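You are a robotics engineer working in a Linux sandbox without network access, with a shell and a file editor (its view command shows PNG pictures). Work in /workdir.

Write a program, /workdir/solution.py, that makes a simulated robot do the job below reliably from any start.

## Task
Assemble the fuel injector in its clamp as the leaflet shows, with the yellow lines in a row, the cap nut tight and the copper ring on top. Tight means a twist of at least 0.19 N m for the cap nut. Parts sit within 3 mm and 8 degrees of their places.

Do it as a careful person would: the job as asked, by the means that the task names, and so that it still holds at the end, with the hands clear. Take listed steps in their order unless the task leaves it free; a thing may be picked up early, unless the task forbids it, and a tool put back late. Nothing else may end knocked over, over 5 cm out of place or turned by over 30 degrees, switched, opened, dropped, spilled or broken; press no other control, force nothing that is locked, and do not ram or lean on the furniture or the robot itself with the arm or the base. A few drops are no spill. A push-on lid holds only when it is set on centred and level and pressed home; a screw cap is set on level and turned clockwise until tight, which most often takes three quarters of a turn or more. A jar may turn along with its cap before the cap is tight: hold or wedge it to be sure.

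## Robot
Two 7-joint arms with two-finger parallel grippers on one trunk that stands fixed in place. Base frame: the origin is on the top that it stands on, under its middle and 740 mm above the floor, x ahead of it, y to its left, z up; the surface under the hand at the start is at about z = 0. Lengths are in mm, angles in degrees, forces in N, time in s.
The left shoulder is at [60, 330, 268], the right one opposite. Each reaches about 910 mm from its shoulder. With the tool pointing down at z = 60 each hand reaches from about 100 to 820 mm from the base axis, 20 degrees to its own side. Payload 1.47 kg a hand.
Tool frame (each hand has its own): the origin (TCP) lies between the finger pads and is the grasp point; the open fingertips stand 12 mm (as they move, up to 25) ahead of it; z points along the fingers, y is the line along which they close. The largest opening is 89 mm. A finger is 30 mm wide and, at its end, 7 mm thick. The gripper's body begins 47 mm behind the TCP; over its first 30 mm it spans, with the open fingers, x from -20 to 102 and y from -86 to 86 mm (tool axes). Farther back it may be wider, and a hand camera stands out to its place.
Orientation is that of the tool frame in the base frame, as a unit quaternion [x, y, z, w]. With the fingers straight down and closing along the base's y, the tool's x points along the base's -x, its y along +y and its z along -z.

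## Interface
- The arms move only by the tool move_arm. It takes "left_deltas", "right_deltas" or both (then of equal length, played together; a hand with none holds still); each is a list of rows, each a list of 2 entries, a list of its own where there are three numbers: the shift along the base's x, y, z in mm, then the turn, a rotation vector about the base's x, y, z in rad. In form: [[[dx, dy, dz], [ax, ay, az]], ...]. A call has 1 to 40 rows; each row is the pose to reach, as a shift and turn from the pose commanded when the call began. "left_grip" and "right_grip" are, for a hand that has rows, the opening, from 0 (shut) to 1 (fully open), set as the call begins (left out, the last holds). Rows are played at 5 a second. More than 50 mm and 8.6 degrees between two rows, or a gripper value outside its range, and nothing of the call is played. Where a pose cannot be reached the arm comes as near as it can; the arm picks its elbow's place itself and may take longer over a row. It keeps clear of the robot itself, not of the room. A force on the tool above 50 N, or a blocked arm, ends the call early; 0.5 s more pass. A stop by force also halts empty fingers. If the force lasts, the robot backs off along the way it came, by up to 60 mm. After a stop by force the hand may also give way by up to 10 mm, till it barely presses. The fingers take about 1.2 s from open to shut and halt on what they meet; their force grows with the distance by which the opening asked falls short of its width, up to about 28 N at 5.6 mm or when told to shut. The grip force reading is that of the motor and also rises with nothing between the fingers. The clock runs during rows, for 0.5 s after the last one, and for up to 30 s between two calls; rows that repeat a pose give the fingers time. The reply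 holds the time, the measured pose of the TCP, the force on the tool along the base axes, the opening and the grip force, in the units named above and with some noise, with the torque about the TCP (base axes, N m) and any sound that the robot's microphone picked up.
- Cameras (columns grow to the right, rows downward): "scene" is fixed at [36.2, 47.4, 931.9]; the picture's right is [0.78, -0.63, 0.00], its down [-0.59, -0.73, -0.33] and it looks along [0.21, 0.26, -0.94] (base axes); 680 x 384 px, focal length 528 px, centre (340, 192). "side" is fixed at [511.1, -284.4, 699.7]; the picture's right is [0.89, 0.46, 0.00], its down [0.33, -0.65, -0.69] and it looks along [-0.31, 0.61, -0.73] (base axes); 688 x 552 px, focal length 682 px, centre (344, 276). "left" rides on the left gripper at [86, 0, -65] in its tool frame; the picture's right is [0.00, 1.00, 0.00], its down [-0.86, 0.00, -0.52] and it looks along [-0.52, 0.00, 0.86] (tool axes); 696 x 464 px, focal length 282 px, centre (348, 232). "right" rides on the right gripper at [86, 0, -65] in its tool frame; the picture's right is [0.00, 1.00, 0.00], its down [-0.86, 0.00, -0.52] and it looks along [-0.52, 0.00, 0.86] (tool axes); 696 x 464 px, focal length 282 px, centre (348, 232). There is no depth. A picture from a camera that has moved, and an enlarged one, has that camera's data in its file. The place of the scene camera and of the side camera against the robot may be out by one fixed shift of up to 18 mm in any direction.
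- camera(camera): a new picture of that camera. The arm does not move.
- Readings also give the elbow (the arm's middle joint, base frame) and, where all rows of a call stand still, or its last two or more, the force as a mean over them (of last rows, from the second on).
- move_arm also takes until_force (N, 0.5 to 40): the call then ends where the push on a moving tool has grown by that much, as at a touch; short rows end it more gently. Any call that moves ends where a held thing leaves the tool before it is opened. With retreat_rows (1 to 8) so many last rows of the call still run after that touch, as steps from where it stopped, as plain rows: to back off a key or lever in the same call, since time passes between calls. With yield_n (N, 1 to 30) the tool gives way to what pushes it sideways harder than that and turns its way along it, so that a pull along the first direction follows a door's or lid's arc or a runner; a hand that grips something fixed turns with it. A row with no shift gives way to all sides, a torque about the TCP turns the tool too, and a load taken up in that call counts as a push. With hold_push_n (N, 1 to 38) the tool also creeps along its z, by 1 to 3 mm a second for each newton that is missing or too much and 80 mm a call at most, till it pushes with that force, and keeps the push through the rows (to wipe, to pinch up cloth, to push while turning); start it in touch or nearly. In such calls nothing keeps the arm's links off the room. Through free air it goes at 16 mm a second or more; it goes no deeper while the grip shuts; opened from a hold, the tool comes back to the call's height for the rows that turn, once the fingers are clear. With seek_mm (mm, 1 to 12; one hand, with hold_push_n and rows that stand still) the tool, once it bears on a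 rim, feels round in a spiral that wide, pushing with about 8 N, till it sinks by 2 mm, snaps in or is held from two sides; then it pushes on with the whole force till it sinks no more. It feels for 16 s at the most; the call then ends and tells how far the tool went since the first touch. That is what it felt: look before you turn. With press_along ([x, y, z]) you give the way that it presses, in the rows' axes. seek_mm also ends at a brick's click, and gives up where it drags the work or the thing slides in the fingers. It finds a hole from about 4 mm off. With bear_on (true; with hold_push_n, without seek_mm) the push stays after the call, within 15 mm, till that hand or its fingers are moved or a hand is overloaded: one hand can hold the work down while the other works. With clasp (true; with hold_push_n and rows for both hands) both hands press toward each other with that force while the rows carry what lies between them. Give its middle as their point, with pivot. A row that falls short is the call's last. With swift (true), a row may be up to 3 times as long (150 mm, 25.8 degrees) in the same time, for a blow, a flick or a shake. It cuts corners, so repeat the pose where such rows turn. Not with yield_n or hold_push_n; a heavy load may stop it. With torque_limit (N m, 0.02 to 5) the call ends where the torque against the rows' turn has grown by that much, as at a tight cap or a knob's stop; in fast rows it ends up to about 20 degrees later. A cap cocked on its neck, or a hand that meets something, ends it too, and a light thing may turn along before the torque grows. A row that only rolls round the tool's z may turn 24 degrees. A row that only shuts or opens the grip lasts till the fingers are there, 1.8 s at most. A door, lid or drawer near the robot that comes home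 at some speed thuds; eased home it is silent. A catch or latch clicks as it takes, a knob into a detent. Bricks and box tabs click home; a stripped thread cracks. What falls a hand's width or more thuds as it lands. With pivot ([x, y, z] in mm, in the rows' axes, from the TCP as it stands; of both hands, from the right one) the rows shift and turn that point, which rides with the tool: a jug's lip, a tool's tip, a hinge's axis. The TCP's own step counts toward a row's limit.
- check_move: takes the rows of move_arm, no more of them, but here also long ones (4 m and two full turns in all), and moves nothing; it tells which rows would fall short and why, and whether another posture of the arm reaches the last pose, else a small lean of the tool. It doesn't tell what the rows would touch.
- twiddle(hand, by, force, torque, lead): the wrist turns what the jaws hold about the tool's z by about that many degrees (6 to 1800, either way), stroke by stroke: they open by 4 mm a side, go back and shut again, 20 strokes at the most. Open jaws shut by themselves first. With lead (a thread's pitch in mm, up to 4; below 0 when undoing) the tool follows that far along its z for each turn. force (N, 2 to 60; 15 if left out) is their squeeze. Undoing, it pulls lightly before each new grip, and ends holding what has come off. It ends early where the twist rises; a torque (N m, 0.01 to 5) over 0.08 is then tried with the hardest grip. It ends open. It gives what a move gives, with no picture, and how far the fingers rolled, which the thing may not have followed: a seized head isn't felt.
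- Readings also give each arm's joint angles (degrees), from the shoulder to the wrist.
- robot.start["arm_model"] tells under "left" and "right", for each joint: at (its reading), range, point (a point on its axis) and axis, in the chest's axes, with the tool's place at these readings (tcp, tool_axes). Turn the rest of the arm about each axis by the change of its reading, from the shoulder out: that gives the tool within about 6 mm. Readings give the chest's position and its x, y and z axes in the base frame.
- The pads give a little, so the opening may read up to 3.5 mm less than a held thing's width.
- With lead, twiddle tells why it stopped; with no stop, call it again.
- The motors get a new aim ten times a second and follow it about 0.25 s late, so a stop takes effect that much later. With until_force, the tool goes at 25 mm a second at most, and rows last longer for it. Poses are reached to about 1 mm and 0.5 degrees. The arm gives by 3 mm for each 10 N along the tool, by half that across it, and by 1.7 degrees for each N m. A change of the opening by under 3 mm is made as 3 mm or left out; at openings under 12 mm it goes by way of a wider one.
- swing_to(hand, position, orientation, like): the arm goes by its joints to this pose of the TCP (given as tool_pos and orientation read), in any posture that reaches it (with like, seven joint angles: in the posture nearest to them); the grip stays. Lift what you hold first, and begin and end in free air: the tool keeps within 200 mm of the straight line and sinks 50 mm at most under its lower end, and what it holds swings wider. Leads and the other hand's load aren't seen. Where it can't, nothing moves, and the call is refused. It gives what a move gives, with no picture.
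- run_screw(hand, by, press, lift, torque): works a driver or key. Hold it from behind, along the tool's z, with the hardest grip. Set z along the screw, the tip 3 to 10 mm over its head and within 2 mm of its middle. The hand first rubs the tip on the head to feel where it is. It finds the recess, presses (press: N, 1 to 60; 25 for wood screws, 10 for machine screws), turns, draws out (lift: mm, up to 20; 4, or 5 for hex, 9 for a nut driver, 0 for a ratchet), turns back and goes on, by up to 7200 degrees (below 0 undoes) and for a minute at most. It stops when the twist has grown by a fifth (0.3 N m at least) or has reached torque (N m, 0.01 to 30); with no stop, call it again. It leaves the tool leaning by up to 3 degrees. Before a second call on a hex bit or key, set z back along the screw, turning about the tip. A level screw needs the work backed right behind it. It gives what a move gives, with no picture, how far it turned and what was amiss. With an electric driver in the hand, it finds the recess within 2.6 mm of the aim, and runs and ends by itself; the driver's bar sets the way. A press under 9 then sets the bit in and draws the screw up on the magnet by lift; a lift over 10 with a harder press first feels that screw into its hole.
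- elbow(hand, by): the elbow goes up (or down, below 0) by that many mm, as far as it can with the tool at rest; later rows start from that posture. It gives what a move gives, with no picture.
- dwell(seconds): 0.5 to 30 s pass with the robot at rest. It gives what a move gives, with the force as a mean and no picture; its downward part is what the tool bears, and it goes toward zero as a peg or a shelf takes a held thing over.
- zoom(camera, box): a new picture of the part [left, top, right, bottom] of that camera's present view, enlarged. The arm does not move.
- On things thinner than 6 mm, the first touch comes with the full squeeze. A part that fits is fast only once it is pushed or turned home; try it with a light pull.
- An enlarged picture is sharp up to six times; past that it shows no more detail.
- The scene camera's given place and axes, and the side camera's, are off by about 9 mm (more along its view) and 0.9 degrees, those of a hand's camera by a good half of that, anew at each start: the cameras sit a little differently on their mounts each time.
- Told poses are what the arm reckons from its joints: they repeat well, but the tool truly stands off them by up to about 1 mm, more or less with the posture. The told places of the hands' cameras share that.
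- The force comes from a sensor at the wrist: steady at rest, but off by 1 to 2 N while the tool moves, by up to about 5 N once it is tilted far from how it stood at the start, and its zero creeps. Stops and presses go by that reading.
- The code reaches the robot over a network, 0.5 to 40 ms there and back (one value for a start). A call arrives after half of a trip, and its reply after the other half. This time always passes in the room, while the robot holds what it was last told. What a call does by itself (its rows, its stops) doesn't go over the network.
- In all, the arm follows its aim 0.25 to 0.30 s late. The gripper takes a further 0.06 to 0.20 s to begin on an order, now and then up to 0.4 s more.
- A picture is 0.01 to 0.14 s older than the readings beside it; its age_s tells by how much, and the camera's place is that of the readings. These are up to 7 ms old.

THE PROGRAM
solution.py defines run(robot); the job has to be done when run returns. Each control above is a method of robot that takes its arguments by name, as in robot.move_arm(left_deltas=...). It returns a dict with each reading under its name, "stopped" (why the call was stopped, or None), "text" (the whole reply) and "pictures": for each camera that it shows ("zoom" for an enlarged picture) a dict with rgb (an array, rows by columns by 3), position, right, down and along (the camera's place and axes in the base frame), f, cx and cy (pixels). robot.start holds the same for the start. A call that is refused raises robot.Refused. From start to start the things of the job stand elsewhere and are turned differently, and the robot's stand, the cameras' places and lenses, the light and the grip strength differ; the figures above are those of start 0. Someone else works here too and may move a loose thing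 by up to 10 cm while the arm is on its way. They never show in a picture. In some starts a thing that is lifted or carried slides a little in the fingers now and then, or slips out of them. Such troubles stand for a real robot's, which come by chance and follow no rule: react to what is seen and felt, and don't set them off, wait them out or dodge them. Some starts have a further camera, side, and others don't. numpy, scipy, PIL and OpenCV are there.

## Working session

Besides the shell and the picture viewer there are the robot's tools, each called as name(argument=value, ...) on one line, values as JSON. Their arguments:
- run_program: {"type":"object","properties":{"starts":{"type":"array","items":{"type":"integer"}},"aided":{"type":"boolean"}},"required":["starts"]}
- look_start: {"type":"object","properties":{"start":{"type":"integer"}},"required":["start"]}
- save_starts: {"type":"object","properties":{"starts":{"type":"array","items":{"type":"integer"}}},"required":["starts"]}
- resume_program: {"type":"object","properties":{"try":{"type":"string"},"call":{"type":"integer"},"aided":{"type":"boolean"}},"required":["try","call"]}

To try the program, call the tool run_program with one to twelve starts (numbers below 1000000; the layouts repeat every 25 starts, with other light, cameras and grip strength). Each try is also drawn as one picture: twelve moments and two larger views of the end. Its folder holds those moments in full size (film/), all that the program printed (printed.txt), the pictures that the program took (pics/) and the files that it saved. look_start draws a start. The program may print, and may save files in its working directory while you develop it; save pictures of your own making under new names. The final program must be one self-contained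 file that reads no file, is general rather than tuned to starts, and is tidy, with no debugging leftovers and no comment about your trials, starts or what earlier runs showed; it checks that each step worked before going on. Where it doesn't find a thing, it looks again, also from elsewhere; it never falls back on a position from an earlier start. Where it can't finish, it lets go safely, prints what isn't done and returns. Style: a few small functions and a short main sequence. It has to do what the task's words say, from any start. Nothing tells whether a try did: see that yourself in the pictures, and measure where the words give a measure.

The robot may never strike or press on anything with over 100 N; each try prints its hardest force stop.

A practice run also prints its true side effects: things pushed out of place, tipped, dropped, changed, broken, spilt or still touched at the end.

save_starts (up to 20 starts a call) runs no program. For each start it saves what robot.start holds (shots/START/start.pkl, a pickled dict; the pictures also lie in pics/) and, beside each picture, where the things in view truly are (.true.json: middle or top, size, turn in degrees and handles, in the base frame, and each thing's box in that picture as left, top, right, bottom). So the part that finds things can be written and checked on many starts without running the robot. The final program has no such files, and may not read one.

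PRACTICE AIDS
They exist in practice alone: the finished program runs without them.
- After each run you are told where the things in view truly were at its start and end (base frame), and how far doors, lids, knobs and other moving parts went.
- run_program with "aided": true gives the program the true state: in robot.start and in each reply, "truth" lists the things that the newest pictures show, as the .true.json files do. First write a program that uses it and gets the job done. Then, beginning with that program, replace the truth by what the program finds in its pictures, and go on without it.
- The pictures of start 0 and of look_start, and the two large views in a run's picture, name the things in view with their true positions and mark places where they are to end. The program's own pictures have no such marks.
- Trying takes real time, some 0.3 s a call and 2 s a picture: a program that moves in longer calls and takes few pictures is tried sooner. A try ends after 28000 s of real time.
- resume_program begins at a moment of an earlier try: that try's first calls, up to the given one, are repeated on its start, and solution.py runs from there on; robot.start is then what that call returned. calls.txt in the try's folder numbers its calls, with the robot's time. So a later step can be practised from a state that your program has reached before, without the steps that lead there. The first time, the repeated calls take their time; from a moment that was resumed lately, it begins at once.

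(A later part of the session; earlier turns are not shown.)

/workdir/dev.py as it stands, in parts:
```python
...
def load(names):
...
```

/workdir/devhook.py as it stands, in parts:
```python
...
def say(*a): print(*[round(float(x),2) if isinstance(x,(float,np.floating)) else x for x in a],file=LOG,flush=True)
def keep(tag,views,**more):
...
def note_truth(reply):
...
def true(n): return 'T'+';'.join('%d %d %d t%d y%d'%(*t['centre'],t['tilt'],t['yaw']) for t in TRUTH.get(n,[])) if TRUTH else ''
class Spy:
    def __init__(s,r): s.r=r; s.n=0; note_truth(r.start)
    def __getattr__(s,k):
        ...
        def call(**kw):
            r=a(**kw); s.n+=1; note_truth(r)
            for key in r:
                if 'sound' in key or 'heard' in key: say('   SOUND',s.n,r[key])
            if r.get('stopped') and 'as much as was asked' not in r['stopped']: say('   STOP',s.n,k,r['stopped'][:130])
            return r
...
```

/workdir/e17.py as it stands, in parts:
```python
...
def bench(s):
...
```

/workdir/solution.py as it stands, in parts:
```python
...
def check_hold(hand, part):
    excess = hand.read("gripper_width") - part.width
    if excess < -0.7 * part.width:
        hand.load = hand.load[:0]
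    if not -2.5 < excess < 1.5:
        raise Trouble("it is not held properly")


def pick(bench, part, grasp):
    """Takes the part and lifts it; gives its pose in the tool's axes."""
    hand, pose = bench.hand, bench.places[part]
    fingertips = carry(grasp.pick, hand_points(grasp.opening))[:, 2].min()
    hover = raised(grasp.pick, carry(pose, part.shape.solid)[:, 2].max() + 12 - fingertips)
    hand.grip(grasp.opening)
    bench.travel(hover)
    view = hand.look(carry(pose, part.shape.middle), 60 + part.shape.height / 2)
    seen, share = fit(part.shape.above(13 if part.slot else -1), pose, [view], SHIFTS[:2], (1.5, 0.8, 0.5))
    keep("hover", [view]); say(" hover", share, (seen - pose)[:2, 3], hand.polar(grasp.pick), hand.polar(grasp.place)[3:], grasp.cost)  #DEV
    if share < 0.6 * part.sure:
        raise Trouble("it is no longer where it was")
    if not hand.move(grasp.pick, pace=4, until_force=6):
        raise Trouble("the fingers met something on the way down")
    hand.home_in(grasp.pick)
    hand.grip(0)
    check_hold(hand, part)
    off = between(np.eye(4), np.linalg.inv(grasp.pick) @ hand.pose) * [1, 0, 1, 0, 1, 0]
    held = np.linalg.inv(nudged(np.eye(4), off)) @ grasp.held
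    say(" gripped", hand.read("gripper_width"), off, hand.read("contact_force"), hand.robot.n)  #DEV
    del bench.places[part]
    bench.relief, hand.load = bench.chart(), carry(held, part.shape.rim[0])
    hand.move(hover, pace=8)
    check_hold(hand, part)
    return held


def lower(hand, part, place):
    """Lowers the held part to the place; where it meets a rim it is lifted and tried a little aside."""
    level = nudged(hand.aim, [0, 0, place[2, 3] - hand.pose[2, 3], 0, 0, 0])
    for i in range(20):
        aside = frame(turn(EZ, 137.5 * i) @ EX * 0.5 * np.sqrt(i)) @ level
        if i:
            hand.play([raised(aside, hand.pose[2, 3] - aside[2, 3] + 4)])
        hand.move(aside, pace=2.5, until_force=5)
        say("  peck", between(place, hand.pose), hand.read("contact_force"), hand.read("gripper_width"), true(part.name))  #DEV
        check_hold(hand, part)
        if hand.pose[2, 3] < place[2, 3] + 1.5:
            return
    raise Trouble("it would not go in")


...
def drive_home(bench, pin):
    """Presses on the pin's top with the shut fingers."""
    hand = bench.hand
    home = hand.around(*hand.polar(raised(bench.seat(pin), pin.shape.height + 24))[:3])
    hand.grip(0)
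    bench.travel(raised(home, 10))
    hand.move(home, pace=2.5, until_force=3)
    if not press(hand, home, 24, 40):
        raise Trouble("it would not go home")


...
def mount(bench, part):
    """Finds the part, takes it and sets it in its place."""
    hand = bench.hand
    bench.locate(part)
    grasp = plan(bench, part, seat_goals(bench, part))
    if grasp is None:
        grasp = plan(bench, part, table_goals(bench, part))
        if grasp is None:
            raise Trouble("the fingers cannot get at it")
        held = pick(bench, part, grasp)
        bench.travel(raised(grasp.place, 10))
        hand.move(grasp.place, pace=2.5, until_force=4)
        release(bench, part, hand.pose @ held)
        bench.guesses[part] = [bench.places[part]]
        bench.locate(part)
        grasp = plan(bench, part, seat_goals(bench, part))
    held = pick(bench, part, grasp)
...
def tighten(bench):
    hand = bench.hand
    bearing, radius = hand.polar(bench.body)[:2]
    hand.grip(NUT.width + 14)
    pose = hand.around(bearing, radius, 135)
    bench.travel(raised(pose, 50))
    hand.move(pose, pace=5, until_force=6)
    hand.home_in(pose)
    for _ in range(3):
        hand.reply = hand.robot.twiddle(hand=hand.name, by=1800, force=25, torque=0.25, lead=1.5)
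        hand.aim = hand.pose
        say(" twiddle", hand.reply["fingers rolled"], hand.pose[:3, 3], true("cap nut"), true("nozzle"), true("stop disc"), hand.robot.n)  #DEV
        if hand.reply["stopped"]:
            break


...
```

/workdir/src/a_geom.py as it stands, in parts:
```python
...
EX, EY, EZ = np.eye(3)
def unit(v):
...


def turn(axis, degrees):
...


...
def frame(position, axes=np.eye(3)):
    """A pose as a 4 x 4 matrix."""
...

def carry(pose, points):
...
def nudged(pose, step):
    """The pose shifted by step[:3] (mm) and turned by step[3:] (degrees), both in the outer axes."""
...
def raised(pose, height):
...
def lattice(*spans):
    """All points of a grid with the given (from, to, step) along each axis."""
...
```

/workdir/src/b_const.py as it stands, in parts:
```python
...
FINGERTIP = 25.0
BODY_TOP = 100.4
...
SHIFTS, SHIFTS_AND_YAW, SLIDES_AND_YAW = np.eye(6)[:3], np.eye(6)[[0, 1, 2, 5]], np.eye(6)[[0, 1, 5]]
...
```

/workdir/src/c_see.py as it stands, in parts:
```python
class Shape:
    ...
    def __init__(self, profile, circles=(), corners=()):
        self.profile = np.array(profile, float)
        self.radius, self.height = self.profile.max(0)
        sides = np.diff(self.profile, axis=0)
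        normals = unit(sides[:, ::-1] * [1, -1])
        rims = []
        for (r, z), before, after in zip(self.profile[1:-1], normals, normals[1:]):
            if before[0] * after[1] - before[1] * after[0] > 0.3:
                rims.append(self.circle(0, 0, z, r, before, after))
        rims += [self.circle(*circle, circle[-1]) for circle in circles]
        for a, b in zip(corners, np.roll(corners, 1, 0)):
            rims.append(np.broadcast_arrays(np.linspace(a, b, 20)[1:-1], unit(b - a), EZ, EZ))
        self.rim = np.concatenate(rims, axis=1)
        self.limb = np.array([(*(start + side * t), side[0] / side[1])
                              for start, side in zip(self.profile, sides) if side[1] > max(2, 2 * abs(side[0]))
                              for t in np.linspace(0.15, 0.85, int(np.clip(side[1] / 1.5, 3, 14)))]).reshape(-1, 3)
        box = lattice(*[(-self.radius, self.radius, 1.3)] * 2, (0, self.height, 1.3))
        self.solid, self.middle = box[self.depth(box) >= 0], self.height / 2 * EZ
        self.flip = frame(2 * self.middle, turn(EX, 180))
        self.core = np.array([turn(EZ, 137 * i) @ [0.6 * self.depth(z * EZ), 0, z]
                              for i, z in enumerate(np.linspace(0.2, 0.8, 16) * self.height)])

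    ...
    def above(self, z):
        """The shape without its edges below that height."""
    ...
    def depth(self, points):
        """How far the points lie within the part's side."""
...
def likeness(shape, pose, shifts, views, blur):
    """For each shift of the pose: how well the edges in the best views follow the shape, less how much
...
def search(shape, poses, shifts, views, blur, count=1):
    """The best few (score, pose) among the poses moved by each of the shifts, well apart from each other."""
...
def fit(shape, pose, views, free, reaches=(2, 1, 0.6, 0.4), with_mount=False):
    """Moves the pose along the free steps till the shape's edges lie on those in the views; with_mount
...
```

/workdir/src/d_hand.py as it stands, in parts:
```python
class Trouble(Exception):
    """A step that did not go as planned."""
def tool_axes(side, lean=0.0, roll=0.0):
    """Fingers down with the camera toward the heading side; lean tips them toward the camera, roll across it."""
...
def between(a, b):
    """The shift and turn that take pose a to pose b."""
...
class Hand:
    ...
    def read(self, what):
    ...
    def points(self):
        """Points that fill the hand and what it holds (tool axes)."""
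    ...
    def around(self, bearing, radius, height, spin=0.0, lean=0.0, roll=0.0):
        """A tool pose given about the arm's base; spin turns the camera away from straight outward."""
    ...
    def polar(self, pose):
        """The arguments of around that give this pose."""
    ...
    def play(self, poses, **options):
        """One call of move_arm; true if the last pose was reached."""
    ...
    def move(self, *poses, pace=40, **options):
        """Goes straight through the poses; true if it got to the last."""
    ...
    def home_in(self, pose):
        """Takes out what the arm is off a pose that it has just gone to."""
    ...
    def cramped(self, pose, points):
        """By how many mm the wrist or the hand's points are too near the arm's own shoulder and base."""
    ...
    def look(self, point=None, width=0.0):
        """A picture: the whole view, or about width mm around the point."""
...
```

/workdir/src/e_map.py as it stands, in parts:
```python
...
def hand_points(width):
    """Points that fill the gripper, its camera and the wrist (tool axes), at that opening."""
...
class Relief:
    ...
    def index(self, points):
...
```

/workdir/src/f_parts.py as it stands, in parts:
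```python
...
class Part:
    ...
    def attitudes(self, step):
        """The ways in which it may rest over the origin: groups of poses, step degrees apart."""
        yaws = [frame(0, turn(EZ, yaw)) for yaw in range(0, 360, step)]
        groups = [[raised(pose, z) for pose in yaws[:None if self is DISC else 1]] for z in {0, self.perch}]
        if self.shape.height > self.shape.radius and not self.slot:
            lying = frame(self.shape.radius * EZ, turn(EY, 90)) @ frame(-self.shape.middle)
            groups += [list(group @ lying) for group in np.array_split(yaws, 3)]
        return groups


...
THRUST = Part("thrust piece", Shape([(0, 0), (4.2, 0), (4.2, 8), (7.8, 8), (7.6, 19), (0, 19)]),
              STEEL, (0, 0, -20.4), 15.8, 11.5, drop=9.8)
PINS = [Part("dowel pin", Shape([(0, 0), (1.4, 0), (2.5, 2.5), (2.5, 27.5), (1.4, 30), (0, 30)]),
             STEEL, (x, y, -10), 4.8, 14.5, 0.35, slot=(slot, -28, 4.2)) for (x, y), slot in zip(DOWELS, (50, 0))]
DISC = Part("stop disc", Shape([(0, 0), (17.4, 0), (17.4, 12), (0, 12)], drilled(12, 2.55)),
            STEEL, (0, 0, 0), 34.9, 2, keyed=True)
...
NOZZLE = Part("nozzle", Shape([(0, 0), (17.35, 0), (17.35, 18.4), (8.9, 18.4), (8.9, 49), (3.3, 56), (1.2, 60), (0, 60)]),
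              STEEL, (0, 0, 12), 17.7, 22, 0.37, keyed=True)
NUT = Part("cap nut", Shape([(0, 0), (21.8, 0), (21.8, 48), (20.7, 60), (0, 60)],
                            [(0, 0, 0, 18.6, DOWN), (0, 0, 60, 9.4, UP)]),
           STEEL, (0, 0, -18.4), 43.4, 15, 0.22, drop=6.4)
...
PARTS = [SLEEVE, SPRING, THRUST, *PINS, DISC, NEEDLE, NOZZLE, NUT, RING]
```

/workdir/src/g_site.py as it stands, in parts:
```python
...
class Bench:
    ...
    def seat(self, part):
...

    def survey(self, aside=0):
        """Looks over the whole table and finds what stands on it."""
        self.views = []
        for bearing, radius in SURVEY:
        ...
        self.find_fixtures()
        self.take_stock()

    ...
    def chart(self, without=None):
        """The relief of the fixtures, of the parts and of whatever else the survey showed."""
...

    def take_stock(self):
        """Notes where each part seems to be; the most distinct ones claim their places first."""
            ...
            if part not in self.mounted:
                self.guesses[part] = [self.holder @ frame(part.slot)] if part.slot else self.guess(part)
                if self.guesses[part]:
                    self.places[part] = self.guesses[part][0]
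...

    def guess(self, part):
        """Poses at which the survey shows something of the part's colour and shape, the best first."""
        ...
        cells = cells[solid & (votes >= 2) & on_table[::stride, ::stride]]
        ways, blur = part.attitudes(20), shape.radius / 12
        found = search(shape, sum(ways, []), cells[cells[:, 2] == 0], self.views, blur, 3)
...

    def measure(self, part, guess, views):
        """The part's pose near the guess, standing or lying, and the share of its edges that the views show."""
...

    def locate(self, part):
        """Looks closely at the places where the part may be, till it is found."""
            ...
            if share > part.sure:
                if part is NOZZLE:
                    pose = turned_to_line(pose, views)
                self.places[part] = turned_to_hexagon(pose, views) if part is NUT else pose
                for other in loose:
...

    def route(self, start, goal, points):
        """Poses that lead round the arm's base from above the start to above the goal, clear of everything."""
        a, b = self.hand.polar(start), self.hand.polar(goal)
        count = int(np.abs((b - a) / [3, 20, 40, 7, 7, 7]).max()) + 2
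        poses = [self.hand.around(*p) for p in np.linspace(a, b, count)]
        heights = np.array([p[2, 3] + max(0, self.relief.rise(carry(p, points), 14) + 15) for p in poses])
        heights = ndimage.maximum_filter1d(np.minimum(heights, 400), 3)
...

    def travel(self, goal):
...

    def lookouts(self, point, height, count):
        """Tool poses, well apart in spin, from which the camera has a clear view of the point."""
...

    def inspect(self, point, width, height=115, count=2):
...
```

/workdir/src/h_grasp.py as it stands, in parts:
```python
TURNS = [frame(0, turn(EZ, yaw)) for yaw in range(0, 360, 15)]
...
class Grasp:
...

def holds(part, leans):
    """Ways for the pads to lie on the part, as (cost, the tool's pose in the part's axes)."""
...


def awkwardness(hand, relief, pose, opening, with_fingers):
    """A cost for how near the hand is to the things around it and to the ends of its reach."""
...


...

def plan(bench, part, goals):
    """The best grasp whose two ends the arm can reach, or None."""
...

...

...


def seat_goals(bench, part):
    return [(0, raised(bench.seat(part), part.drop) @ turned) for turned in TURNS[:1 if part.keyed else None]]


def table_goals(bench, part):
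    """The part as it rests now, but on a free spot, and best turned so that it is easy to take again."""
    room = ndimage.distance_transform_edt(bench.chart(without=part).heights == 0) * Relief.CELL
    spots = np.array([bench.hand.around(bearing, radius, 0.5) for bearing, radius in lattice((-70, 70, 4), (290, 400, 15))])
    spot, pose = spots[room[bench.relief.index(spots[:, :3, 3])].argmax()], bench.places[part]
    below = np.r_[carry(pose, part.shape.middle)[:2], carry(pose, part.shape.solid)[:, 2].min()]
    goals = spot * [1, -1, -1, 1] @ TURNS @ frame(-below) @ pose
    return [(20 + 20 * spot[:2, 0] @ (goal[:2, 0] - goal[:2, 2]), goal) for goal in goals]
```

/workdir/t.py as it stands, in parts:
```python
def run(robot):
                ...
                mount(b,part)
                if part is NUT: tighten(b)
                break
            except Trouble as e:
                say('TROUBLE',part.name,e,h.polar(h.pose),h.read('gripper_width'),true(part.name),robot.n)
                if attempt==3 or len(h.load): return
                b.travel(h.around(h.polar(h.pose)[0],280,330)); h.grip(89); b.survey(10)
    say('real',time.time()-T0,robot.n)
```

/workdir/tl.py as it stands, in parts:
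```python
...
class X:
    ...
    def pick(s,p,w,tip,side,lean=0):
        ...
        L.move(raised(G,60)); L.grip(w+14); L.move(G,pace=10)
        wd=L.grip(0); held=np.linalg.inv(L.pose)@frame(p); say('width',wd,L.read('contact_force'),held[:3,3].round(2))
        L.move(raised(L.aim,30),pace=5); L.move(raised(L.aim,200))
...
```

View /workdir/v/a.png

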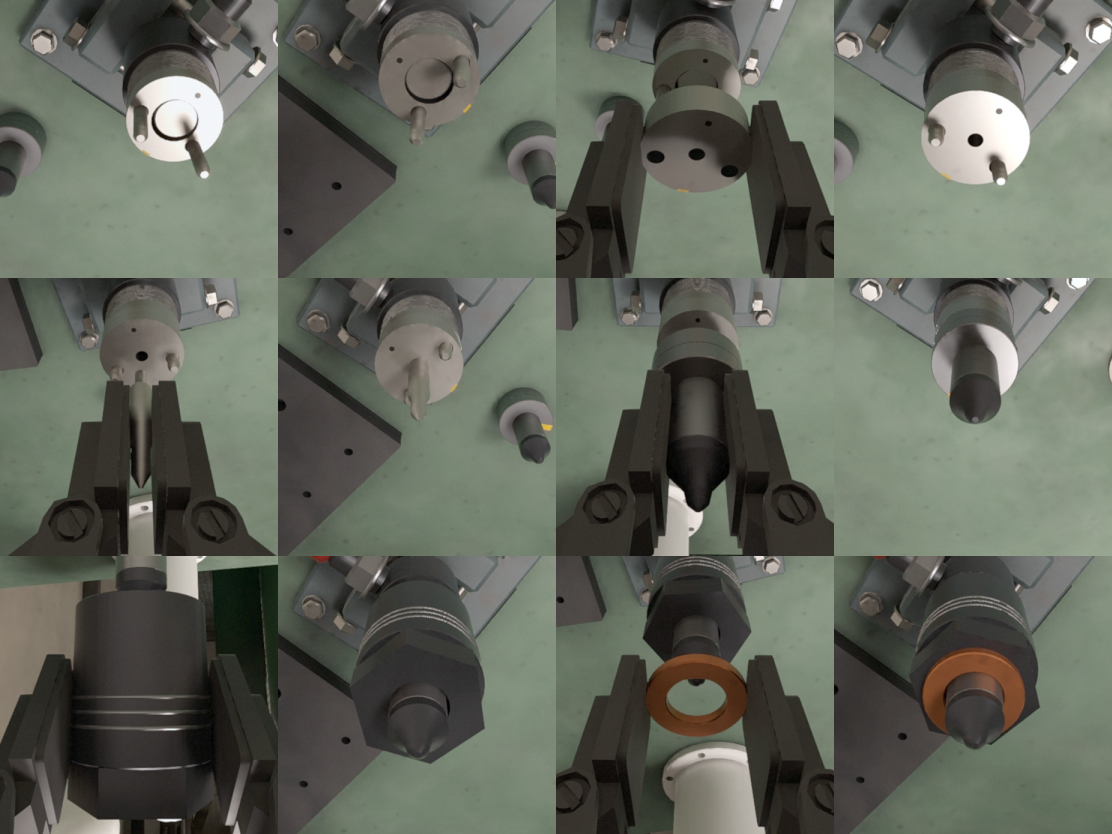

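```bash
cd /workdir && python - <<'E'
p='src/h_grasp.py'; s=open(p).read()
a=s.index("def holds("); b=s.index("def awkwardness")
s=s[:a]+'''def holds(part, upward):
    """Ways for the pads to lie on a part whose axis points up (1), level (0) or down (-1), as pairs
    of a cost and the tool's pose in the part's axes."""
    free, way_up = (1.5, part.shape.flip) if upward < 0 else (part.free, np.eye(4))
    line = np.outer(np.arange(max(free, 0) + 0.25, part.shape.height, 0.5), EZ)
    line = line[np.abs(part.shape.depth(carry(way_up, line)) - part.width / 2) < 0.6]
    leans = [lean for lean in range(-126, 127, 9) if (abs(lean) < 50 if upward else abs(lean) > 40)]
    asides = [sign * aside for sign in (1, -1) for aside in (2.2, 3.4, 6, 10, 15, 20, 24)]
    for lean, aside, higher in product(leans, asides, (0, 0.13, 0.27)):
        axes = tool_axes(0, lean)
        lowest = axes @ [-15 if lean > 0 else 15, 0, FINGERTIP]
        hold = frame([aside, 0, free + higher * len(line)] - lowest, axes)
        x, _, z = carry(np.linalg.inv(hold), line).T
        touched = np.hypot(np.maximum(np.abs(x) - 11, 0), np.maximum(np.abs(z - 6) - 15, 0)) < 4
        share = touched.sum() / min(len(line), 56)
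        if share > 0.4:
            cost = 60 * max(0, 1 - share) + 0.4 * abs(x[touched].mean()) + 0.3 * abs(lean) + 20 * higher + 9 / abs(aside)
            yield cost, way_up @ hold


'''+s[b:]
a=s.index("def awkwardness"); b=s.index("def plan(")
s=s[:a]+'''def awkwardness(hand, relief, pose, opening, with_fingers=False):
    """A cost for how near the hand is to the things around it and to the ends of its reach."""
    points, (spin, _, roll) = hand_points(opening), hand.polar(pose)[3:]
    placed, in_finger = carry(pose, points), points[:, 2] > -34
    cost = 5 * hand.cramped(pose, points) + (spin / 45) ** 2 + 0.4 * abs(roll)
    for margin, weight in ((2, 1000), (4, 30), (8, 10), (14, 4)):
        cost += weight * (relief.rise(placed[~in_finger], margin + 4) > -4
                          or with_fingers and relief.rise(placed[in_finger], margin) > -0.2)
    return cost


def grasps(bench, part, goals):
    """The ways to take the part where it rests and to bring it to one of the (cost, pose) goals, the best first."""
    hand, relief, pose = bench.hand, bench.chart(without=part), bench.places[part]
    upward, waiting = round(pose[2, 2]), []
    ends = [pose, pose @ part.shape.flip][:1 + part.shape.reversible]
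    for least, hold in sorted(holds(part, upward), key=lambda item: item[0]):
        while waiting and waiting[-1].cost < least:
            yield waiting.pop()

        @cache
        def places(turned):
            found = []
            for cost, goal in goals:
                place = goal @ TURNS[turned] @ hold
                fall = max(0, 1 - carry(place, hand_points(part.width))[:, 2].min())
                cost += 8 * fall + awkwardness(hand, relief, raised(place, fall), part.width + 8)
                found.append((cost, raised(place, fall)))
            return found

        for end, (turned, grip), (gap, doubt) in product(ends, enumerate(TURNS @ hold), ((12, 0), (7, 8))):
            pick = end @ grip
            if pick[2, 2] < -0.55 and abs(pick[2, 1]) < 0.55:
                cost = least + doubt + awkwardness(hand, relief, pick, part.width + gap, True)
                waiting += [Grasp(cost + more, part.width + gap, pick, place, np.linalg.inv(grip))
                            for more, place in places(turned * (part.keyed and upward > 0)) if cost + more < 300]
        waiting.sort(key=lambda grasp: -grasp.cost)
    yield from reversed(waiting)


'''+s[b:]
a=s.index("def seat_goals")
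s=s[:a]+'''def seat_goals(bench, part):
    turns = TURNS[:1] if part.keyed else TURNS[::12] if part in PINS and bench.places[part][2, 2] > 0.5 else TURNS
    return [(0, raised(bench.seat(part), part.drop) @ turned) for turned in turns]


def table_goals(bench, part):
    """Poses on a free spot from which the part is easier to take: its line inward, or its top outward."""
    room = ndimage.distance_transform_edt(bench.chart(without=part).heights == 0)
    spots = np.array([bench.hand.around(bearing, radius, 0.5) for bearing, radius in lattice((-70, 70, 4), (290, 400, 15))])
    spot = spots[room[bench.relief.index(spots[:, :3, 3])].argmax()] * [1, -1, -1, 1]
    ways = TURNS[:1] if part.keyed or bench.places[part][2, 2] > 0.5 else part.shape.lying @ TURNS[::12]
    goals = [spot @ turned @ way for turned in TURNS for way in ways]
    return [(20 + 20 * spot[:2, 0] @ (goal[:2, 0] * part.keyed - goal[:2, 2]), goal) for goal in goals]
'''
open(p,'w').write(s)

p='src/c_see.py'; s=open(p).read()
s=s.replace("        self.core =","        self.lying = frame(self.radius * EZ, turn(EY, 90)) @ frame(-self.middle)\n        self.reversible = np.allclose(self.profile[:, 0], self.profile[::-1, 0])\n        self.core =")
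open(p,'w').write(s)

p='src/f_parts.py'; s=open(p).read()
a=s.index("        groups = [[raised"); b=s.index("        return groups")
s=s[:a]+'''        shape, groups = self.shape, [[raised(pose, z) for pose in yaws[:None if self is DISC else 1]] for z in {0, self.perch}]
        if shape.height > shape.radius:
            groups += [list(group @ shape.lying) for group in np.array_split(yaws, 3)]
        if self is NOZZLE:
            groups.append([yaw @ frame([-7, 0, 16.7], turn(EY, 105.4)) @ frame(-18.4 * EZ) for yaw in yaws])
        if self in (THRUST, NUT):
            groups.append([shape.flip])
'''+s[b:]
open(p,'w').write(s)

p='src/g_site.py'; s=open(p).read()
a=s.index("    def measure("); b=s.index("    def locate(")
s=s[:a]+'''    def showing(self, part, pose):
        """As much of the part's shape as shows where it rests."""
        return part.shape.above(13) if part.slot and pose[2, 2] > 0.5 else part.shape

    def measure(self, part, guess, views):
        """The part's pose near the guess, whichever way it rests, and the share of its edges that the views show."""
        shape, middle = self.showing(part, guess), carry(guess, part.shape.middle)
        if shape is part.shape:
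            ways, span, level = part.attitudes(10), 8, self.fixtures.heights[self.fixtures.index(middle[None])][0]
        else:
            ways, span, level = [[np.eye(4)]], 5, part.slot[2]
        shifts = lattice(*[(-span, span, span / 8)] * 2, (0, 0, 1)) + [*middle[:2], level]
        fits = []
        for poses in ways:
            rough = search(shape, poses, shifts, views, 0.6)[0][1]
            pose, share = fit(shape, rough, views, SHIFTS_AND_YAW if poses[1:] else SHIFTS, (1.2, 0.7, 0.4, 0.4))
            sunk = rough[2, 3] - pose[2, 3]
            fits.append((share + likeness(shape, pose, np.zeros((1, 3)), views, 0.6)[0], raised(pose, sunk), share))
        self.fits = [round(f[2], 2) for f in fits]  #DEV
        return max(fits, key=lambda item: item[0])[1:]

'''+s[b:]
s=s.replace('''                self.guesses[part] = [self.holder @ frame(part.slot)] if part.slot else self.guess(part)
''','''                self.guesses[part] = [self.holder @ frame(part.slot)] if part.slot else []
                if not part.slot or part is astray:
                    self.guesses[part] += self.guess(part)
''').replace("def take_stock(self):","def take_stock(self, astray):").replace("self.take_stock()","self.take_stock(astray)").replace("def survey(self, aside=0):","def survey(self, aside=0, astray=None):").replace('finds what stands on it."""','finds what stands on it; a part that is astray may be anywhere."""')
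s=s.replace("ways, blur = part.attitudes(20), shape.radius / 12","ways, blur = part.attitudes(10 if part.slot else 20), max(0.7, shape.radius / 12)")
s=s.replace('''        poses = [self.hand.around(*p) for p in np.linspace(a, b, count)]
''','''        late = [1, 1, 3 if len(self.hand.load) else 1, 1, 1, 1]
        poses = [self.hand.around(*(a + (b - a) * t ** np.array(late))) for t in np.linspace(0, 1, count)]
''').replace('clear of everything."""','clear of everything.\n        A load stays low for most of the way."""')
s=s.replace("                if part is NOZZLE:\n","                if part is NOZZLE and pose[2, 2] > 0.5:\n").replace("if part is NUT else pose","if part is NUT and abs(pose[2, 2]) < 0.5 else pose")
open(p,'w').write(s)
E
cat > src/i_job.py <<'E'
def check_hold(hand, part):
    excess = hand.read("gripper_width") - part.width
    if excess < -0.7 * part.width:
        hand.load = hand.load[:0]
    if not -2.5 < excess < 2:
        raise Trouble("it is not held properly")


def pick(bench, part, grasp):
    """Takes the part and lifts it; gives its pose in the tool's axes."""
    hand, pose = bench.hand, bench.places[part]
    fingertips = carry(grasp.pick, hand_points(grasp.opening))[:, 2].min()
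    hover = raised(grasp.pick, carry(pose, part.shape.solid)[:, 2].max() + 12 - fingertips)
    hand.grip(grasp.opening)
    bench.travel(hover)
    view = hand.look(carry(pose, part.shape.middle), 60 + part.shape.height / 2)
    seen, share = fit(bench.showing(part, pose), pose, [view], SHIFTS[:2], (1.5, 0.8, 0.5))
    keep("hover", [view]); say(" hover", share, (seen - pose)[:2, 3], hand.polar(grasp.pick), hand.polar(grasp.place)[3:], grasp.cost)  #DEV
    if share < 0.45 * part.sure:
        raise Trouble("it is no longer where it was")
    hand.move(grasp.pick, pace=3, until_force=6)
    if hand.pose[2, 3] > grasp.pick[2, 3] + 2:
        raise Trouble("the fingers met something on the way down")
    hand.home_in(grasp.pick)
    hand.grip(0)
    check_hold(hand, part)
    off = between(np.eye(4), np.linalg.inv(grasp.pick) @ hand.pose) * [1, 0, 1, 0, 1, 0]
    held = np.linalg.inv(nudged(np.eye(4), off)) @ grasp.held
    say(" gripped", hand.read("gripper_width"), off, hand.read("contact_force"), hand.robot.n); hand.robot.watch(hand, part, held)  #DEV
    del bench.places[part]
    bench.relief, hand.load = bench.chart(), carry(held, part.shape.rim[0])
    hand.move(raised(grasp.pick, 16), pace=6)
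    check_hold(hand, part)
    return held


def release(bench, part, pose):
    """Lets the part go, so that it comes to rest at the pose, and takes the hand off it."""
    hand = bench.hand
    hand.load = hand.load[:0]
    hand.grip(part.width + 8)
    bench.places[part] = pose
    bench.relief = bench.chart()
    bench.withdraw()


def set_down(bench, part, held, place):
    bench.travel(raised(place, 16))
    bench.hand.home_in(raised(place, 16))
    bench.hand.move(place, pace=2.5, until_force=4)
    release(bench, part, bench.hand.pose @ held)
    bench.guesses[part] = [bench.places[part]]


def lower(hand, part, place):
    """Lowers the held part to the place; where it meets a rim it is lifted and tried a little aside."""
    level = raised(hand.aim, place[2, 3] - hand.pose[2, 3])
    for i in range(20):
        aside = frame(turn(EZ, 137.5 * i) @ EX * 0.5 * np.sqrt(i)) @ level
        if i:
            hand.play([raised(aside, hand.pose[2, 3] - aside[2, 3] + 4)])
        hand.move(aside, pace=2.5, until_force=5)
        say("  peck", between(place, hand.pose)[:3], true(part.name))  #DEV
        check_hold(hand, part)
        if hand.pose[2, 3] < place[2, 3] + 1.5:
            return
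    raise Trouble("it would not go in")


def press(hand, home, force):
    """Pushes down toward home with up to that force, steering against the arm's outward give, and eases off."""
    aim, inward = hand.aim, unit((hand.shoulder - home[:3, 3])[:2])
    for _ in range(24):
        felt, miss = np.array(hand.read("contact_force")), between(hand.pose, home)
        if felt[2] > force or miss[2] > 0:
            break
        aim = nudged(aim, [*(0.2 * felt[:2] + 0.7 * miss[:2] + 0.5 * inward), -2, 0, 0, 0])
        hand.play([aim])
        hand.aim = aim
    say("  press", _, -miss[:3], felt, true("dowel pin"))  #DEV
    hand.move(raised(home, -miss[2]), pace=4)


def touch(bench, point):
    """Brings the shut fingers down on the point; gives the tool's pose over it at the height of the touch."""
    hand = bench.hand
    pose = hand.around(*hand.polar(frame(point + FINGERTIP * EZ))[:3])
    hand.grip(0)
    bench.travel(raised(pose, 8))
    hand.home_in(raised(pose, 8))
    if hand.move(raised(pose, -8), pace=1.5, until_force=3):
        raise Trouble("nothing was felt where it should be")
    say("  touch", between(pose, hand.pose)[:3], hand.read("contact_force"))  #DEV
    return raised(pose, hand.pose[2, 3] - pose[2, 3])


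def set_upright(bench, pin):
    """Pinches the pin's top from two sides in turn."""
    hand, top = bench.hand, raised(bench.seat(pin), pin.shape.height)
    hand.move(raised(hand.aim, 6))
    hand.grip(17)
    for sides in ((0, 180), (90, -90)):
        poses = [top @ frame(0, tool_axes(side, lean)) @ frame((7 - FINGERTIP) * EZ) for lean in (0, -12) for side in sides]
        pose = min(poses, key=lambda pose: awkwardness(hand, bench.relief, pose, 17) + pose[2, 2])
        hand.move(raised(pose, 15))
        if hand.move(pose, pace=3, until_force=5):
            hand.home_in(pose)
            hand.grip(0)
            hand.grip(17)
            say("  pinch", true("dowel pin"))  #DEV
        hand.move(raised(pose, 15))


def drive_home(bench, pin):
    """Presses the pin in with the fingertips till it stands out no more than it should."""
    top = carry(bench.seat(pin), 2 * pin.shape.middle)
    for force in (24, 33, 42, 42, 0):
        pose = touch(bench, top)
        excess = pose[2, 3] - bench.face - (top[2] - BODY_TOP)
        say("  excess", excess)  #DEV
        if excess < (0.7 if force else 1.5):
            return
        press(bench.hand, raised(pose, -excess - 0.5), force)
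        set_upright(bench, pin)
    raise Trouble("it would not go home")


def mount(bench, part):
    """Finds the part, takes it and sets it in its place; if it lies badly, it is first laid elsewhere."""
    hand = bench.hand
    for _ in range(3):
        bench.locate(part)
        grasp = plan(bench, part, seat_goals(bench, part)) if bench.places[part][2, 2] > part.keyed - 0.5 else None
        if grasp:
            break
        grasp = plan(bench, part, table_goals(bench, part))
        if grasp is None:
            raise Trouble("the fingers cannot get at it")
        set_down(bench, part, pick(bench, part, grasp), grasp.place)
        say(" RELAID", true(part.name))  #DEV
    else:
        raise Trouble("it could not be turned the right way")
    held = pick(bench, part, grasp)
    try:
        place = grasp.place @ grasp.held @ np.linalg.inv(held)
        entry = raised(place, bench.relief.rise(carry(place, hand.load), 10) + 5)
        bench.travel(entry)
        hand.home_in(entry)
        check_hold(hand, part)
        keep("held", [hand.look(carry(hand.pose @ held, part.shape.middle), 90)], tool=hand.pose, held=held, body=bench.body, part=PARTS.index(part)); say(" entry", carry(hand.pose @ held, part.shape.middle), true(part.name), hand.robot.n)  #DEV
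        lower(hand, part, raised(place, 6) if part in PINS else place)
    except Trouble:
        if len(hand.load):
            set_down(bench, part, held, grasp.pick)
        raise
    if part in PINS:
        press(hand, raised(place, -2), 22)
    bench.mounted.append(part)
    release(bench, part, bench.seat(part))
    if part is THRUST:
        bench.face = touch(bench, bench.body[:3, 3])[2, 3]
    if part in PINS:
        drive_home(bench, part)
    if part is NUT:
        tighten(bench)
    bench.withdraw()
    top = carry(bench.seat(part), 2 * part.shape.middle); top[2] = max(top[2], 100); keep("set", bench.inspect(top, 90, 70), body=bench.body, part=PARTS.index(part)); say(" set", true(part.name), hand.robot.n)  #DEV


def tighten(bench):
    hand = bench.hand
    pose = hand.around(*hand.polar(raised(bench.body, 35))[:3])
    hand.grip(NUT.width + 14)
    bench.travel(raised(pose, 45))
    hand.move(pose, pace=5, until_force=6)
    hand.home_in(pose)
    for _ in range(5):
        hand.reply = hand.robot.twiddle(hand=hand.name, by=1800, force=25, torque=0.25, lead=1.5)
        hand.aim = hand.pose
        say(" twiddle", hand.reply["fingers rolled"], hand.pose[:3, 3], true("cap nut"), true("nozzle"), true("stop disc"), hand.robot.n)  #DEV
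        if hand.reply["stopped"]:
            break
E
python - <<'E'
p='/workdir/src/g_site.py'; s=open(p).read()
s=s.replace('''    def lookouts(''','''    def withdraw(self):
        """Takes the empty hand straight up till it has room to open, and opens it."""
        rise = self.relief.rise(carry(self.hand.aim, np.r_[hand_points(0), hand_points(89)]), 14)
        self.hand.move(raised(self.hand.aim, np.clip(rise + 15, 1, 200)), pace=12)
        self.hand.grip(89)

    def lookouts(''')
open(p,'w').write(s)
p='/workdir/devhook.py'; s=open(p).read()
s=s.replace("s.n=0; note_truth(r.start)","""s.n=0; s.w=None; note_truth(r.start)
    def watch(s,hand,part,held): s.w=[hand,part,carry(held,part.shape.middle),held,0]
    def slid(s,r):
        if not s.w or not len(s.w[0].load) or not r.get('truth') or 'left_tool_pos' not in r: return
        P=frame(r['left_tool_pos'],Rotation.from_quat(r['left_orientation']).as_matrix())
        L=[(carry(np.linalg.inv(P),t['centre']),t['tilt']) for t in r['truth'] if t['name']==s.w[1].name]
        if not L: return
        c,t=min(L,key=lambda l:np.linalg.norm(l[0])); e=np.degrees(np.arccos(abs((P@s.w[3])[2,2]).clip(0,1))); dt=min(t,180-t)-e
        if np.abs(c-s.w[2]).max()>1.9 or abs(dt-s.w[4])>3: say('   SLID',s.n,s.w[1].name,c-s.w[2],'tilt',round(dt),'z',P[2,3]); s.w[2]=c; s.w[4]=dt""").replace("s.n+=1; note_truth(r)","s.n+=1; note_truth(r); s.slid(r)")
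open(p,'w').write(s)
p='/workdir/t.py'; s=open(p).read()
s=s.replace("                if part is NUT: tighten(b)\n","").replace("len(h.load): return","len(h.load) or part in b.mounted: return").replace("b.travel(h.around(h.polar(h.pose)[0],280,330)); h.grip(89); b.survey(10)","h.grip(h.read('gripper_width')+8); b.withdraw(); b.travel(h.around(h.polar(h.pose)[0],280,330)); b.survey(6*attempt+6,part)")
open(p,'w').write(s)
E
./mk; cat > ev <<'E'
#!/bin/bash
for s in "$@"; do echo "== $s: $(./lg 50 $s | awk '/peck/{n++} /^ set/{printf "%d ",n; n=0} /^real/{print $0}')"; ./lg 150 $s | grep "SLID\|TROUBLE\|RELAID\|STOP\|SOUND\|${X:-@@}" | grep -v "twist at the wrist rose"; done
E
chmod +x ev
```

```text
(no output)
```

run_program(starts=[26,28,30,33], aided=true)

```text
start 26: the program ran to its end; ended at 655 s after 420 calls; force stops 0; side effects: none; picture: runs/032_start26/film.png
truly, at the start (base frame, mm): spacer sleeve middle [153.0, 518.0, 7.0], turned -5.0 degrees; spring middle [333.0, 474.0, 32.0], turned -28.0 degrees; thrust piece middle [180.0, 209.0, 10.0], turned -27.0 degrees; dowel pin middle [297.0, 480.0, 19.0], turned -87.0 degrees; stop disc middle [212.0, 507.0, 6.0], turned 14.0 degrees; nozzle needle middle [291.0, 580.0, 31.0], turned -87.0 degrees; nozzle middle [363.0, 339.0, 30.0], turned 133.0 degrees; copper ring middle [265.0, 224.0, 18.0], turned -93.0 degrees; cap nut middle [183.0, 364.0, 22.0], turned 23.0 degrees; injector leaflet middle [520.0, 256.0, 133.0], turned -85.0 degrees; valve bonnet middle [331.0, -77.0, 23.0], turned -84.0 degrees; corroded disc middle [445.0, -106.0, 37.0], turned -84.0 degrees; ring peg middle [265.0, 224.0, 11.0], turned -93.0 degrees; new disc middle [335.0, -213.0, 37.0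], turned -84.0 degrees
truly, at the end (base frame, mm): spacer sleeve middle [269.0, 329.0, 51.0], turned -45.0 degrees; spring middle [269.0, 328.0, 73.0], turned -28.0 degrees; thrust piece middle [269.0, 328.0, 90.0], turned 21.0 degrees; stop disc middle [269.0, 328.0, 106.0], turned -84.0 degrees; nozzle needle middle [269.0, 328.0, 127.0], turned -126.0 degrees; nozzle middle [269.0, 328.0, 142.0], turned -84.0 degrees; copper ring middle [265.0, 224.0, 18.0], turned -93.0 degrees; cap nut middle [183.0, 364.0, 22.0], turned 23.0 degrees; ring peg middle [265.0, 224.0, 11.0], turned -93.0 degrees; parts holder middle [322.0, 532.0, 14.0], turned -87.0 degrees; injector leaflet middle [520.0, 256.0, 133.0], turned -85.0 degrees; new disc middle [335.0, -213.0, 37.0], turned -84.0 degrees; scrap tray middle [384.0, -590.0, 15.0], turned -84.0 degrees; valve leaflet middle [635.0, -358.0, 133.0], turned -84.0 degrees

start 28: the program ran to its end; ended at 160 s after 100 calls; force stops 0; side effects: none; picture: runs/032_start28/film.png
truly, at the start (base frame, mm): spacer sleeve middle [160.0, 461.0, 7.0], turned 106.0 degrees; spring middle [301.0, 700.0, 8.0], turned 112.0 degrees; thrust piece middle [286.0, 409.0, 10.0], turned -94.0 degrees; dowel pin middle [229.0, 556.0, 19.0], turned -80.0 degrees; stop disc middle [52.0, 523.0, 6.0], turned -162.0 degrees; nozzle needle middle [211.0, 654.0, 31.0], turned -80.0 degrees; nozzle middle [24.0, 418.0, 30.0], turned 137.0 degrees; copper ring middle [173.0, 135.0, 18.0], turned -83.0 degrees; cap nut middle [294.0, 241.0, 22.0], turned -154.0 degrees; corroded disc middle [366.0, -47.0, 37.0], turned -86.0 degrees; valve bonnet middle [254.0, -14.0, 23.0], turned -86.0 degrees; parts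 holder middle [248.0, 610.0, 14.0], turned -80.0 degrees; new disc middle [252.0, -149.0, 37.0], turned -86.0 degrees; ring peg middle [173.0, 135.0, 11.0], turned -83.0 degrees
truly, at the end (base frame, mm): spacer sleeve middle [208.0, 395.0, 51.0], turned 10.0 degrees; spring middle [208.0, 394.0, 73.0], turned 29.0 degrees; thrust piece middle [286.0, 409.0, 10.0], turned -94.0 degrees; dowel pin middle [229.0, 556.0, 19.0], turned -79.0 degrees; stop disc middle [52.0, 523.0, 6.0], turned -162.0 degrees; nozzle needle middle [211.0, 654.0, 31.0], turned -79.0 degrees; nozzle middle [24.0, 418.0, 30.0], turned 137.0 degrees; copper ring middle [173.0, 135.0, 18.0], turned -83.0 degrees; cap nut middle [294.0, 241.0, 22.0], turned -154.0 degrees; injector leaflet middle [458.0, 435.0, 133.0], turned -87.0 degrees; parts holder middle [248.0, 610.0, 14.0], turned -79.0 degrees; ring peg middle [173.0, 135.0, 11.0], turned -83.0 degrees; scrap tray middle [286.0, -528.0, 15.0], turned -86.0 degrees; valve leaflet middle [546.0, -306.0, 133.0], turned -86.0 degrees; new disc middle [252.0, -149.0, 37.0], turned -86.0 degrees

start 30: the program ran to its end; ended at 302 s after 206 calls; force stops 0; side effects: none; picture: runs/032_start30/film.png
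truly, at the start (base frame, mm): spacer sleeve middle [75.0, 696.0, 7.0], turned -85.0 degrees; spring middle [57.0, 435.0, 16.0], turned 147.0 degrees; thrust piece middle [258.0, 457.0, 10.0], turned 166.0 degrees; dowel pin middle [177.0, 601.0, 19.0], turned -97.0 degrees; dowel pin middle [171.0, 551.0, 19.0], turned -97.0 degrees; stop disc middle [333.0, 237.0, 6.0], turned -160.0 degrees; nozzle needle middle [183.0, 650.0, 31.0], turned -97.0 degrees; nozzle middle [155.0, 279.0, 30.0], turned -86.0 degrees; copper ring middle [247.0, 199.0, 18.0], turned -104.0 degrees; cap nut middle [123.0, 43.0, 22.0], turned 48.0 degrees; corroded disc middle [339.0, -35.0, 37.0], turned -85.0 degrees; valve bonnet middle [226.0, -4.0, 23.0], turned -85.0 degrees; ring peg middle [247.0, 199.0, 11.0], turned -104.0 degrees; parts holder middle [205.0, 597.0, 14.0], turned -97.0 degrees; new disc middle [227.0, -139.0, 37.0], turned -85.0 degrees; valve leaflet middle [523.0, -291.0, 133.0], turned -85.0 degrees
truly, at the end (base frame, mm): spacer sleeve middle [173.0, 403.0, 51.0], turned -162.0 degrees; spring middle [173.0, 403.0, 73.0], turned 100.0 degrees; thrust piece middle [173.0, 403.0, 90.0], turned 161.0 degrees; dowel pin middle [177.0, 601.0, 19.0], turned -97.0 degrees; dowel pin middle [170.0, 391.0, 107.0], turned -152.0 degrees; stop disc middle [333.0, 237.0, 6.0], turned -160.0 degrees; nozzle needle middle [183.0, 650.0, 31.0], turned -97.0 degrees; nozzle middle [155.0, 279.0, 30.0], turned -86.0 degrees; copper ring middle [247.0, 199.0, 18.0], turned -104.0 degrees; cap nut middle [123.0, 43.0, 22.0], turned 48.0 degrees; parts holder middle [205.0, 597.0, 14.0], turned -97.0 degrees; ring peg middle [247.0, 199.0, 11.0], turned -104.0 degrees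; injector leaflet middle [403.0, 534.0, 133.0], turned -82.0 degrees; scrap tray middle [267.0, -517.0, 15.0], turned -85.0 degrees; valve leaflet middle [523.0, -291.0, 133.0], turned -85.0 degrees; new disc middle [227.0, -139.0, 37.0], turned -85.0 degrees

start 33: the program ran to its end; ended at 927 s after 564 calls; force stops 0; side effects: none; picture: runs/032_start33/film.png
truly, at the start (base frame, mm): spacer sleeve middle [256.0, 577.0, 8.0], turned 24.0 degrees; spring middle [256.0, 361.0, 16.0], turned -98.0 degrees; thrust piece middle [376.0, 314.0, 10.0], turned 115.0 degrees; dowel pin middle [286.0, 491.0, 19.0], turned -87.0 degrees; dowel pin middle [288.0, 441.0, 19.0], turned -87.0 degrees; stop disc middle [330.0, 88.0, 6.0], turned -49.0 degrees; nozzle needle middle [283.0, 541.0, 31.0], turned -87.0 degrees; nozzle middle [274.0, 153.0, 30.0], turned -61.0 degrees; copper ring middle [189.0, 44.0, 18.0], turned -80.0 degrees; cap nut middle [163.0, 279.0, 22.0], turned -85.0 degrees; valve leaflet middle [494.0, -471.0, 133.0], turned -98.0 degrees
truly, at the end (base frame, mm): spacer sleeve middle [304.0, 283.0, 51.0], turned 26.0 degrees; spring middle [304.0, 284.0, 73.0], turned 141.0 degrees; thrust piece middle [304.0, 284.0, 90.0], turned 49.0 degrees; dowel pin middle [302.0, 296.0, 105.0], turned -126.0 degrees; dowel pin middle [298.0, 272.0, 105.0], turned -126.0 degrees; stop disc middle [304.0, 284.0, 106.0], turned -99.0 degrees; nozzle needle middle [304.0, 284.0, 127.0], turned -140.0 degrees; nozzle middle [304.0, 284.0, 142.0], turned -98.0 degrees; copper ring middle [304.0, 284.0, 144.0], turned -27.0 degrees; cap nut middle [304.0, 283.0, 112.0], turned -145.0 degrees; injector leaflet middle [506.0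, 308.0, 133.0], turned -97.0 degrees; parts holder middle [313.0, 492.0, 14.0], turned -87.0 degrees; valve leaflet middle [494.0, -471.0, 133.0], turned -98.0 degrees; ring peg middle [189.0, 44.0, 11.0], turned -80.0 degrees; new disc middle [238.0, -258.0, 37.0], turned -98.0 degrees; corroded disc middle [370.0, -180.0, 37.0], turned -98.0 degrees
```

```bash
cd /workdir && ./ev 26 28 30 33
```

```text
== 26: 2 1 1 1 1 1 1 1 
 SLID 150 dowel pin [ 0.5 0.1 -2.5] tilt -1 z 129.5
 SLID 220 dowel pin [ 0.9 -0.5 -2.1] tilt 0 z 127.4
TROUBLE cap nut the fingers cannot get at it [ 16.3 175.2 136.7 75. -0.1 -0.1] 89.0 T183 364 22 t90 y23 327
TROUBLE cap nut the fingers cannot get at it [ 16.1 174.1 137.1 75. -0.2 0.1] 89.0 T183 364 22 t90 y23 358
TROUBLE cap nut the fingers cannot get at it [ 16. 174.6 136.9 -44.9 -0.4 0. ] 89.0 T183 364 22 t90 y23 388
TROUBLE cap nut the fingers cannot get at it [ 16. 176.3 137.2 75.4 0. 0.3] 89.0 T183 364 22 t90 y23 420
== 28: 1 
TROUBLE spring the arm did not get there [ 28.1 163.6 212. -76.3 68.3 0. ] 88.8 T208 394 73 t0 y29 100
== 30: 1 1 1 
 SLID 151 dowel pin [-0.8 0.1 -3.9] tilt 1 z 130.2
TROUBLE dowel pin the arm did not get there [ 30.2 127.5 163.4 54. -9.9 -0. ] 0.0 T177 601 19 t0 y-97;170 391 107 t2 y-152 206
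== 33: 1 21 1 1 1 1 1 1 21 1 real 870.98 564
TROUBLE spring it would not go in [ 12. 196.6 70.9 92.8 -0.1 0.2] 88.3 T255 361 16 t0 y-101 128
 SLID 237 dowel pin [ 0.3 -0.4 -2.4] tilt 1 z 128.9
 SLID 238 dowel pin [-0.1 0.1 -2.8] tilt 1 z 126.1
 SLID 307 dowel pin [ 0.6 0.3 -2.9] tilt -1 z 127.2
 SLID 424 cap nut [-0.3 -0.1 1.9] tilt -6 z 55.9
 SLID 425 cap nut [-1.4 -0. 2. ] tilt 22 z 209.1
 SLID 471 cap nut [ 0.1 -0.2 -0.9] tilt -16 z 56.0
TROUBLE cap nut it would not go in [ -29.4 123.4 101.7 -143.3 9.2 -30.1] 88.8 T173 284 22 t90 y-92 477
```

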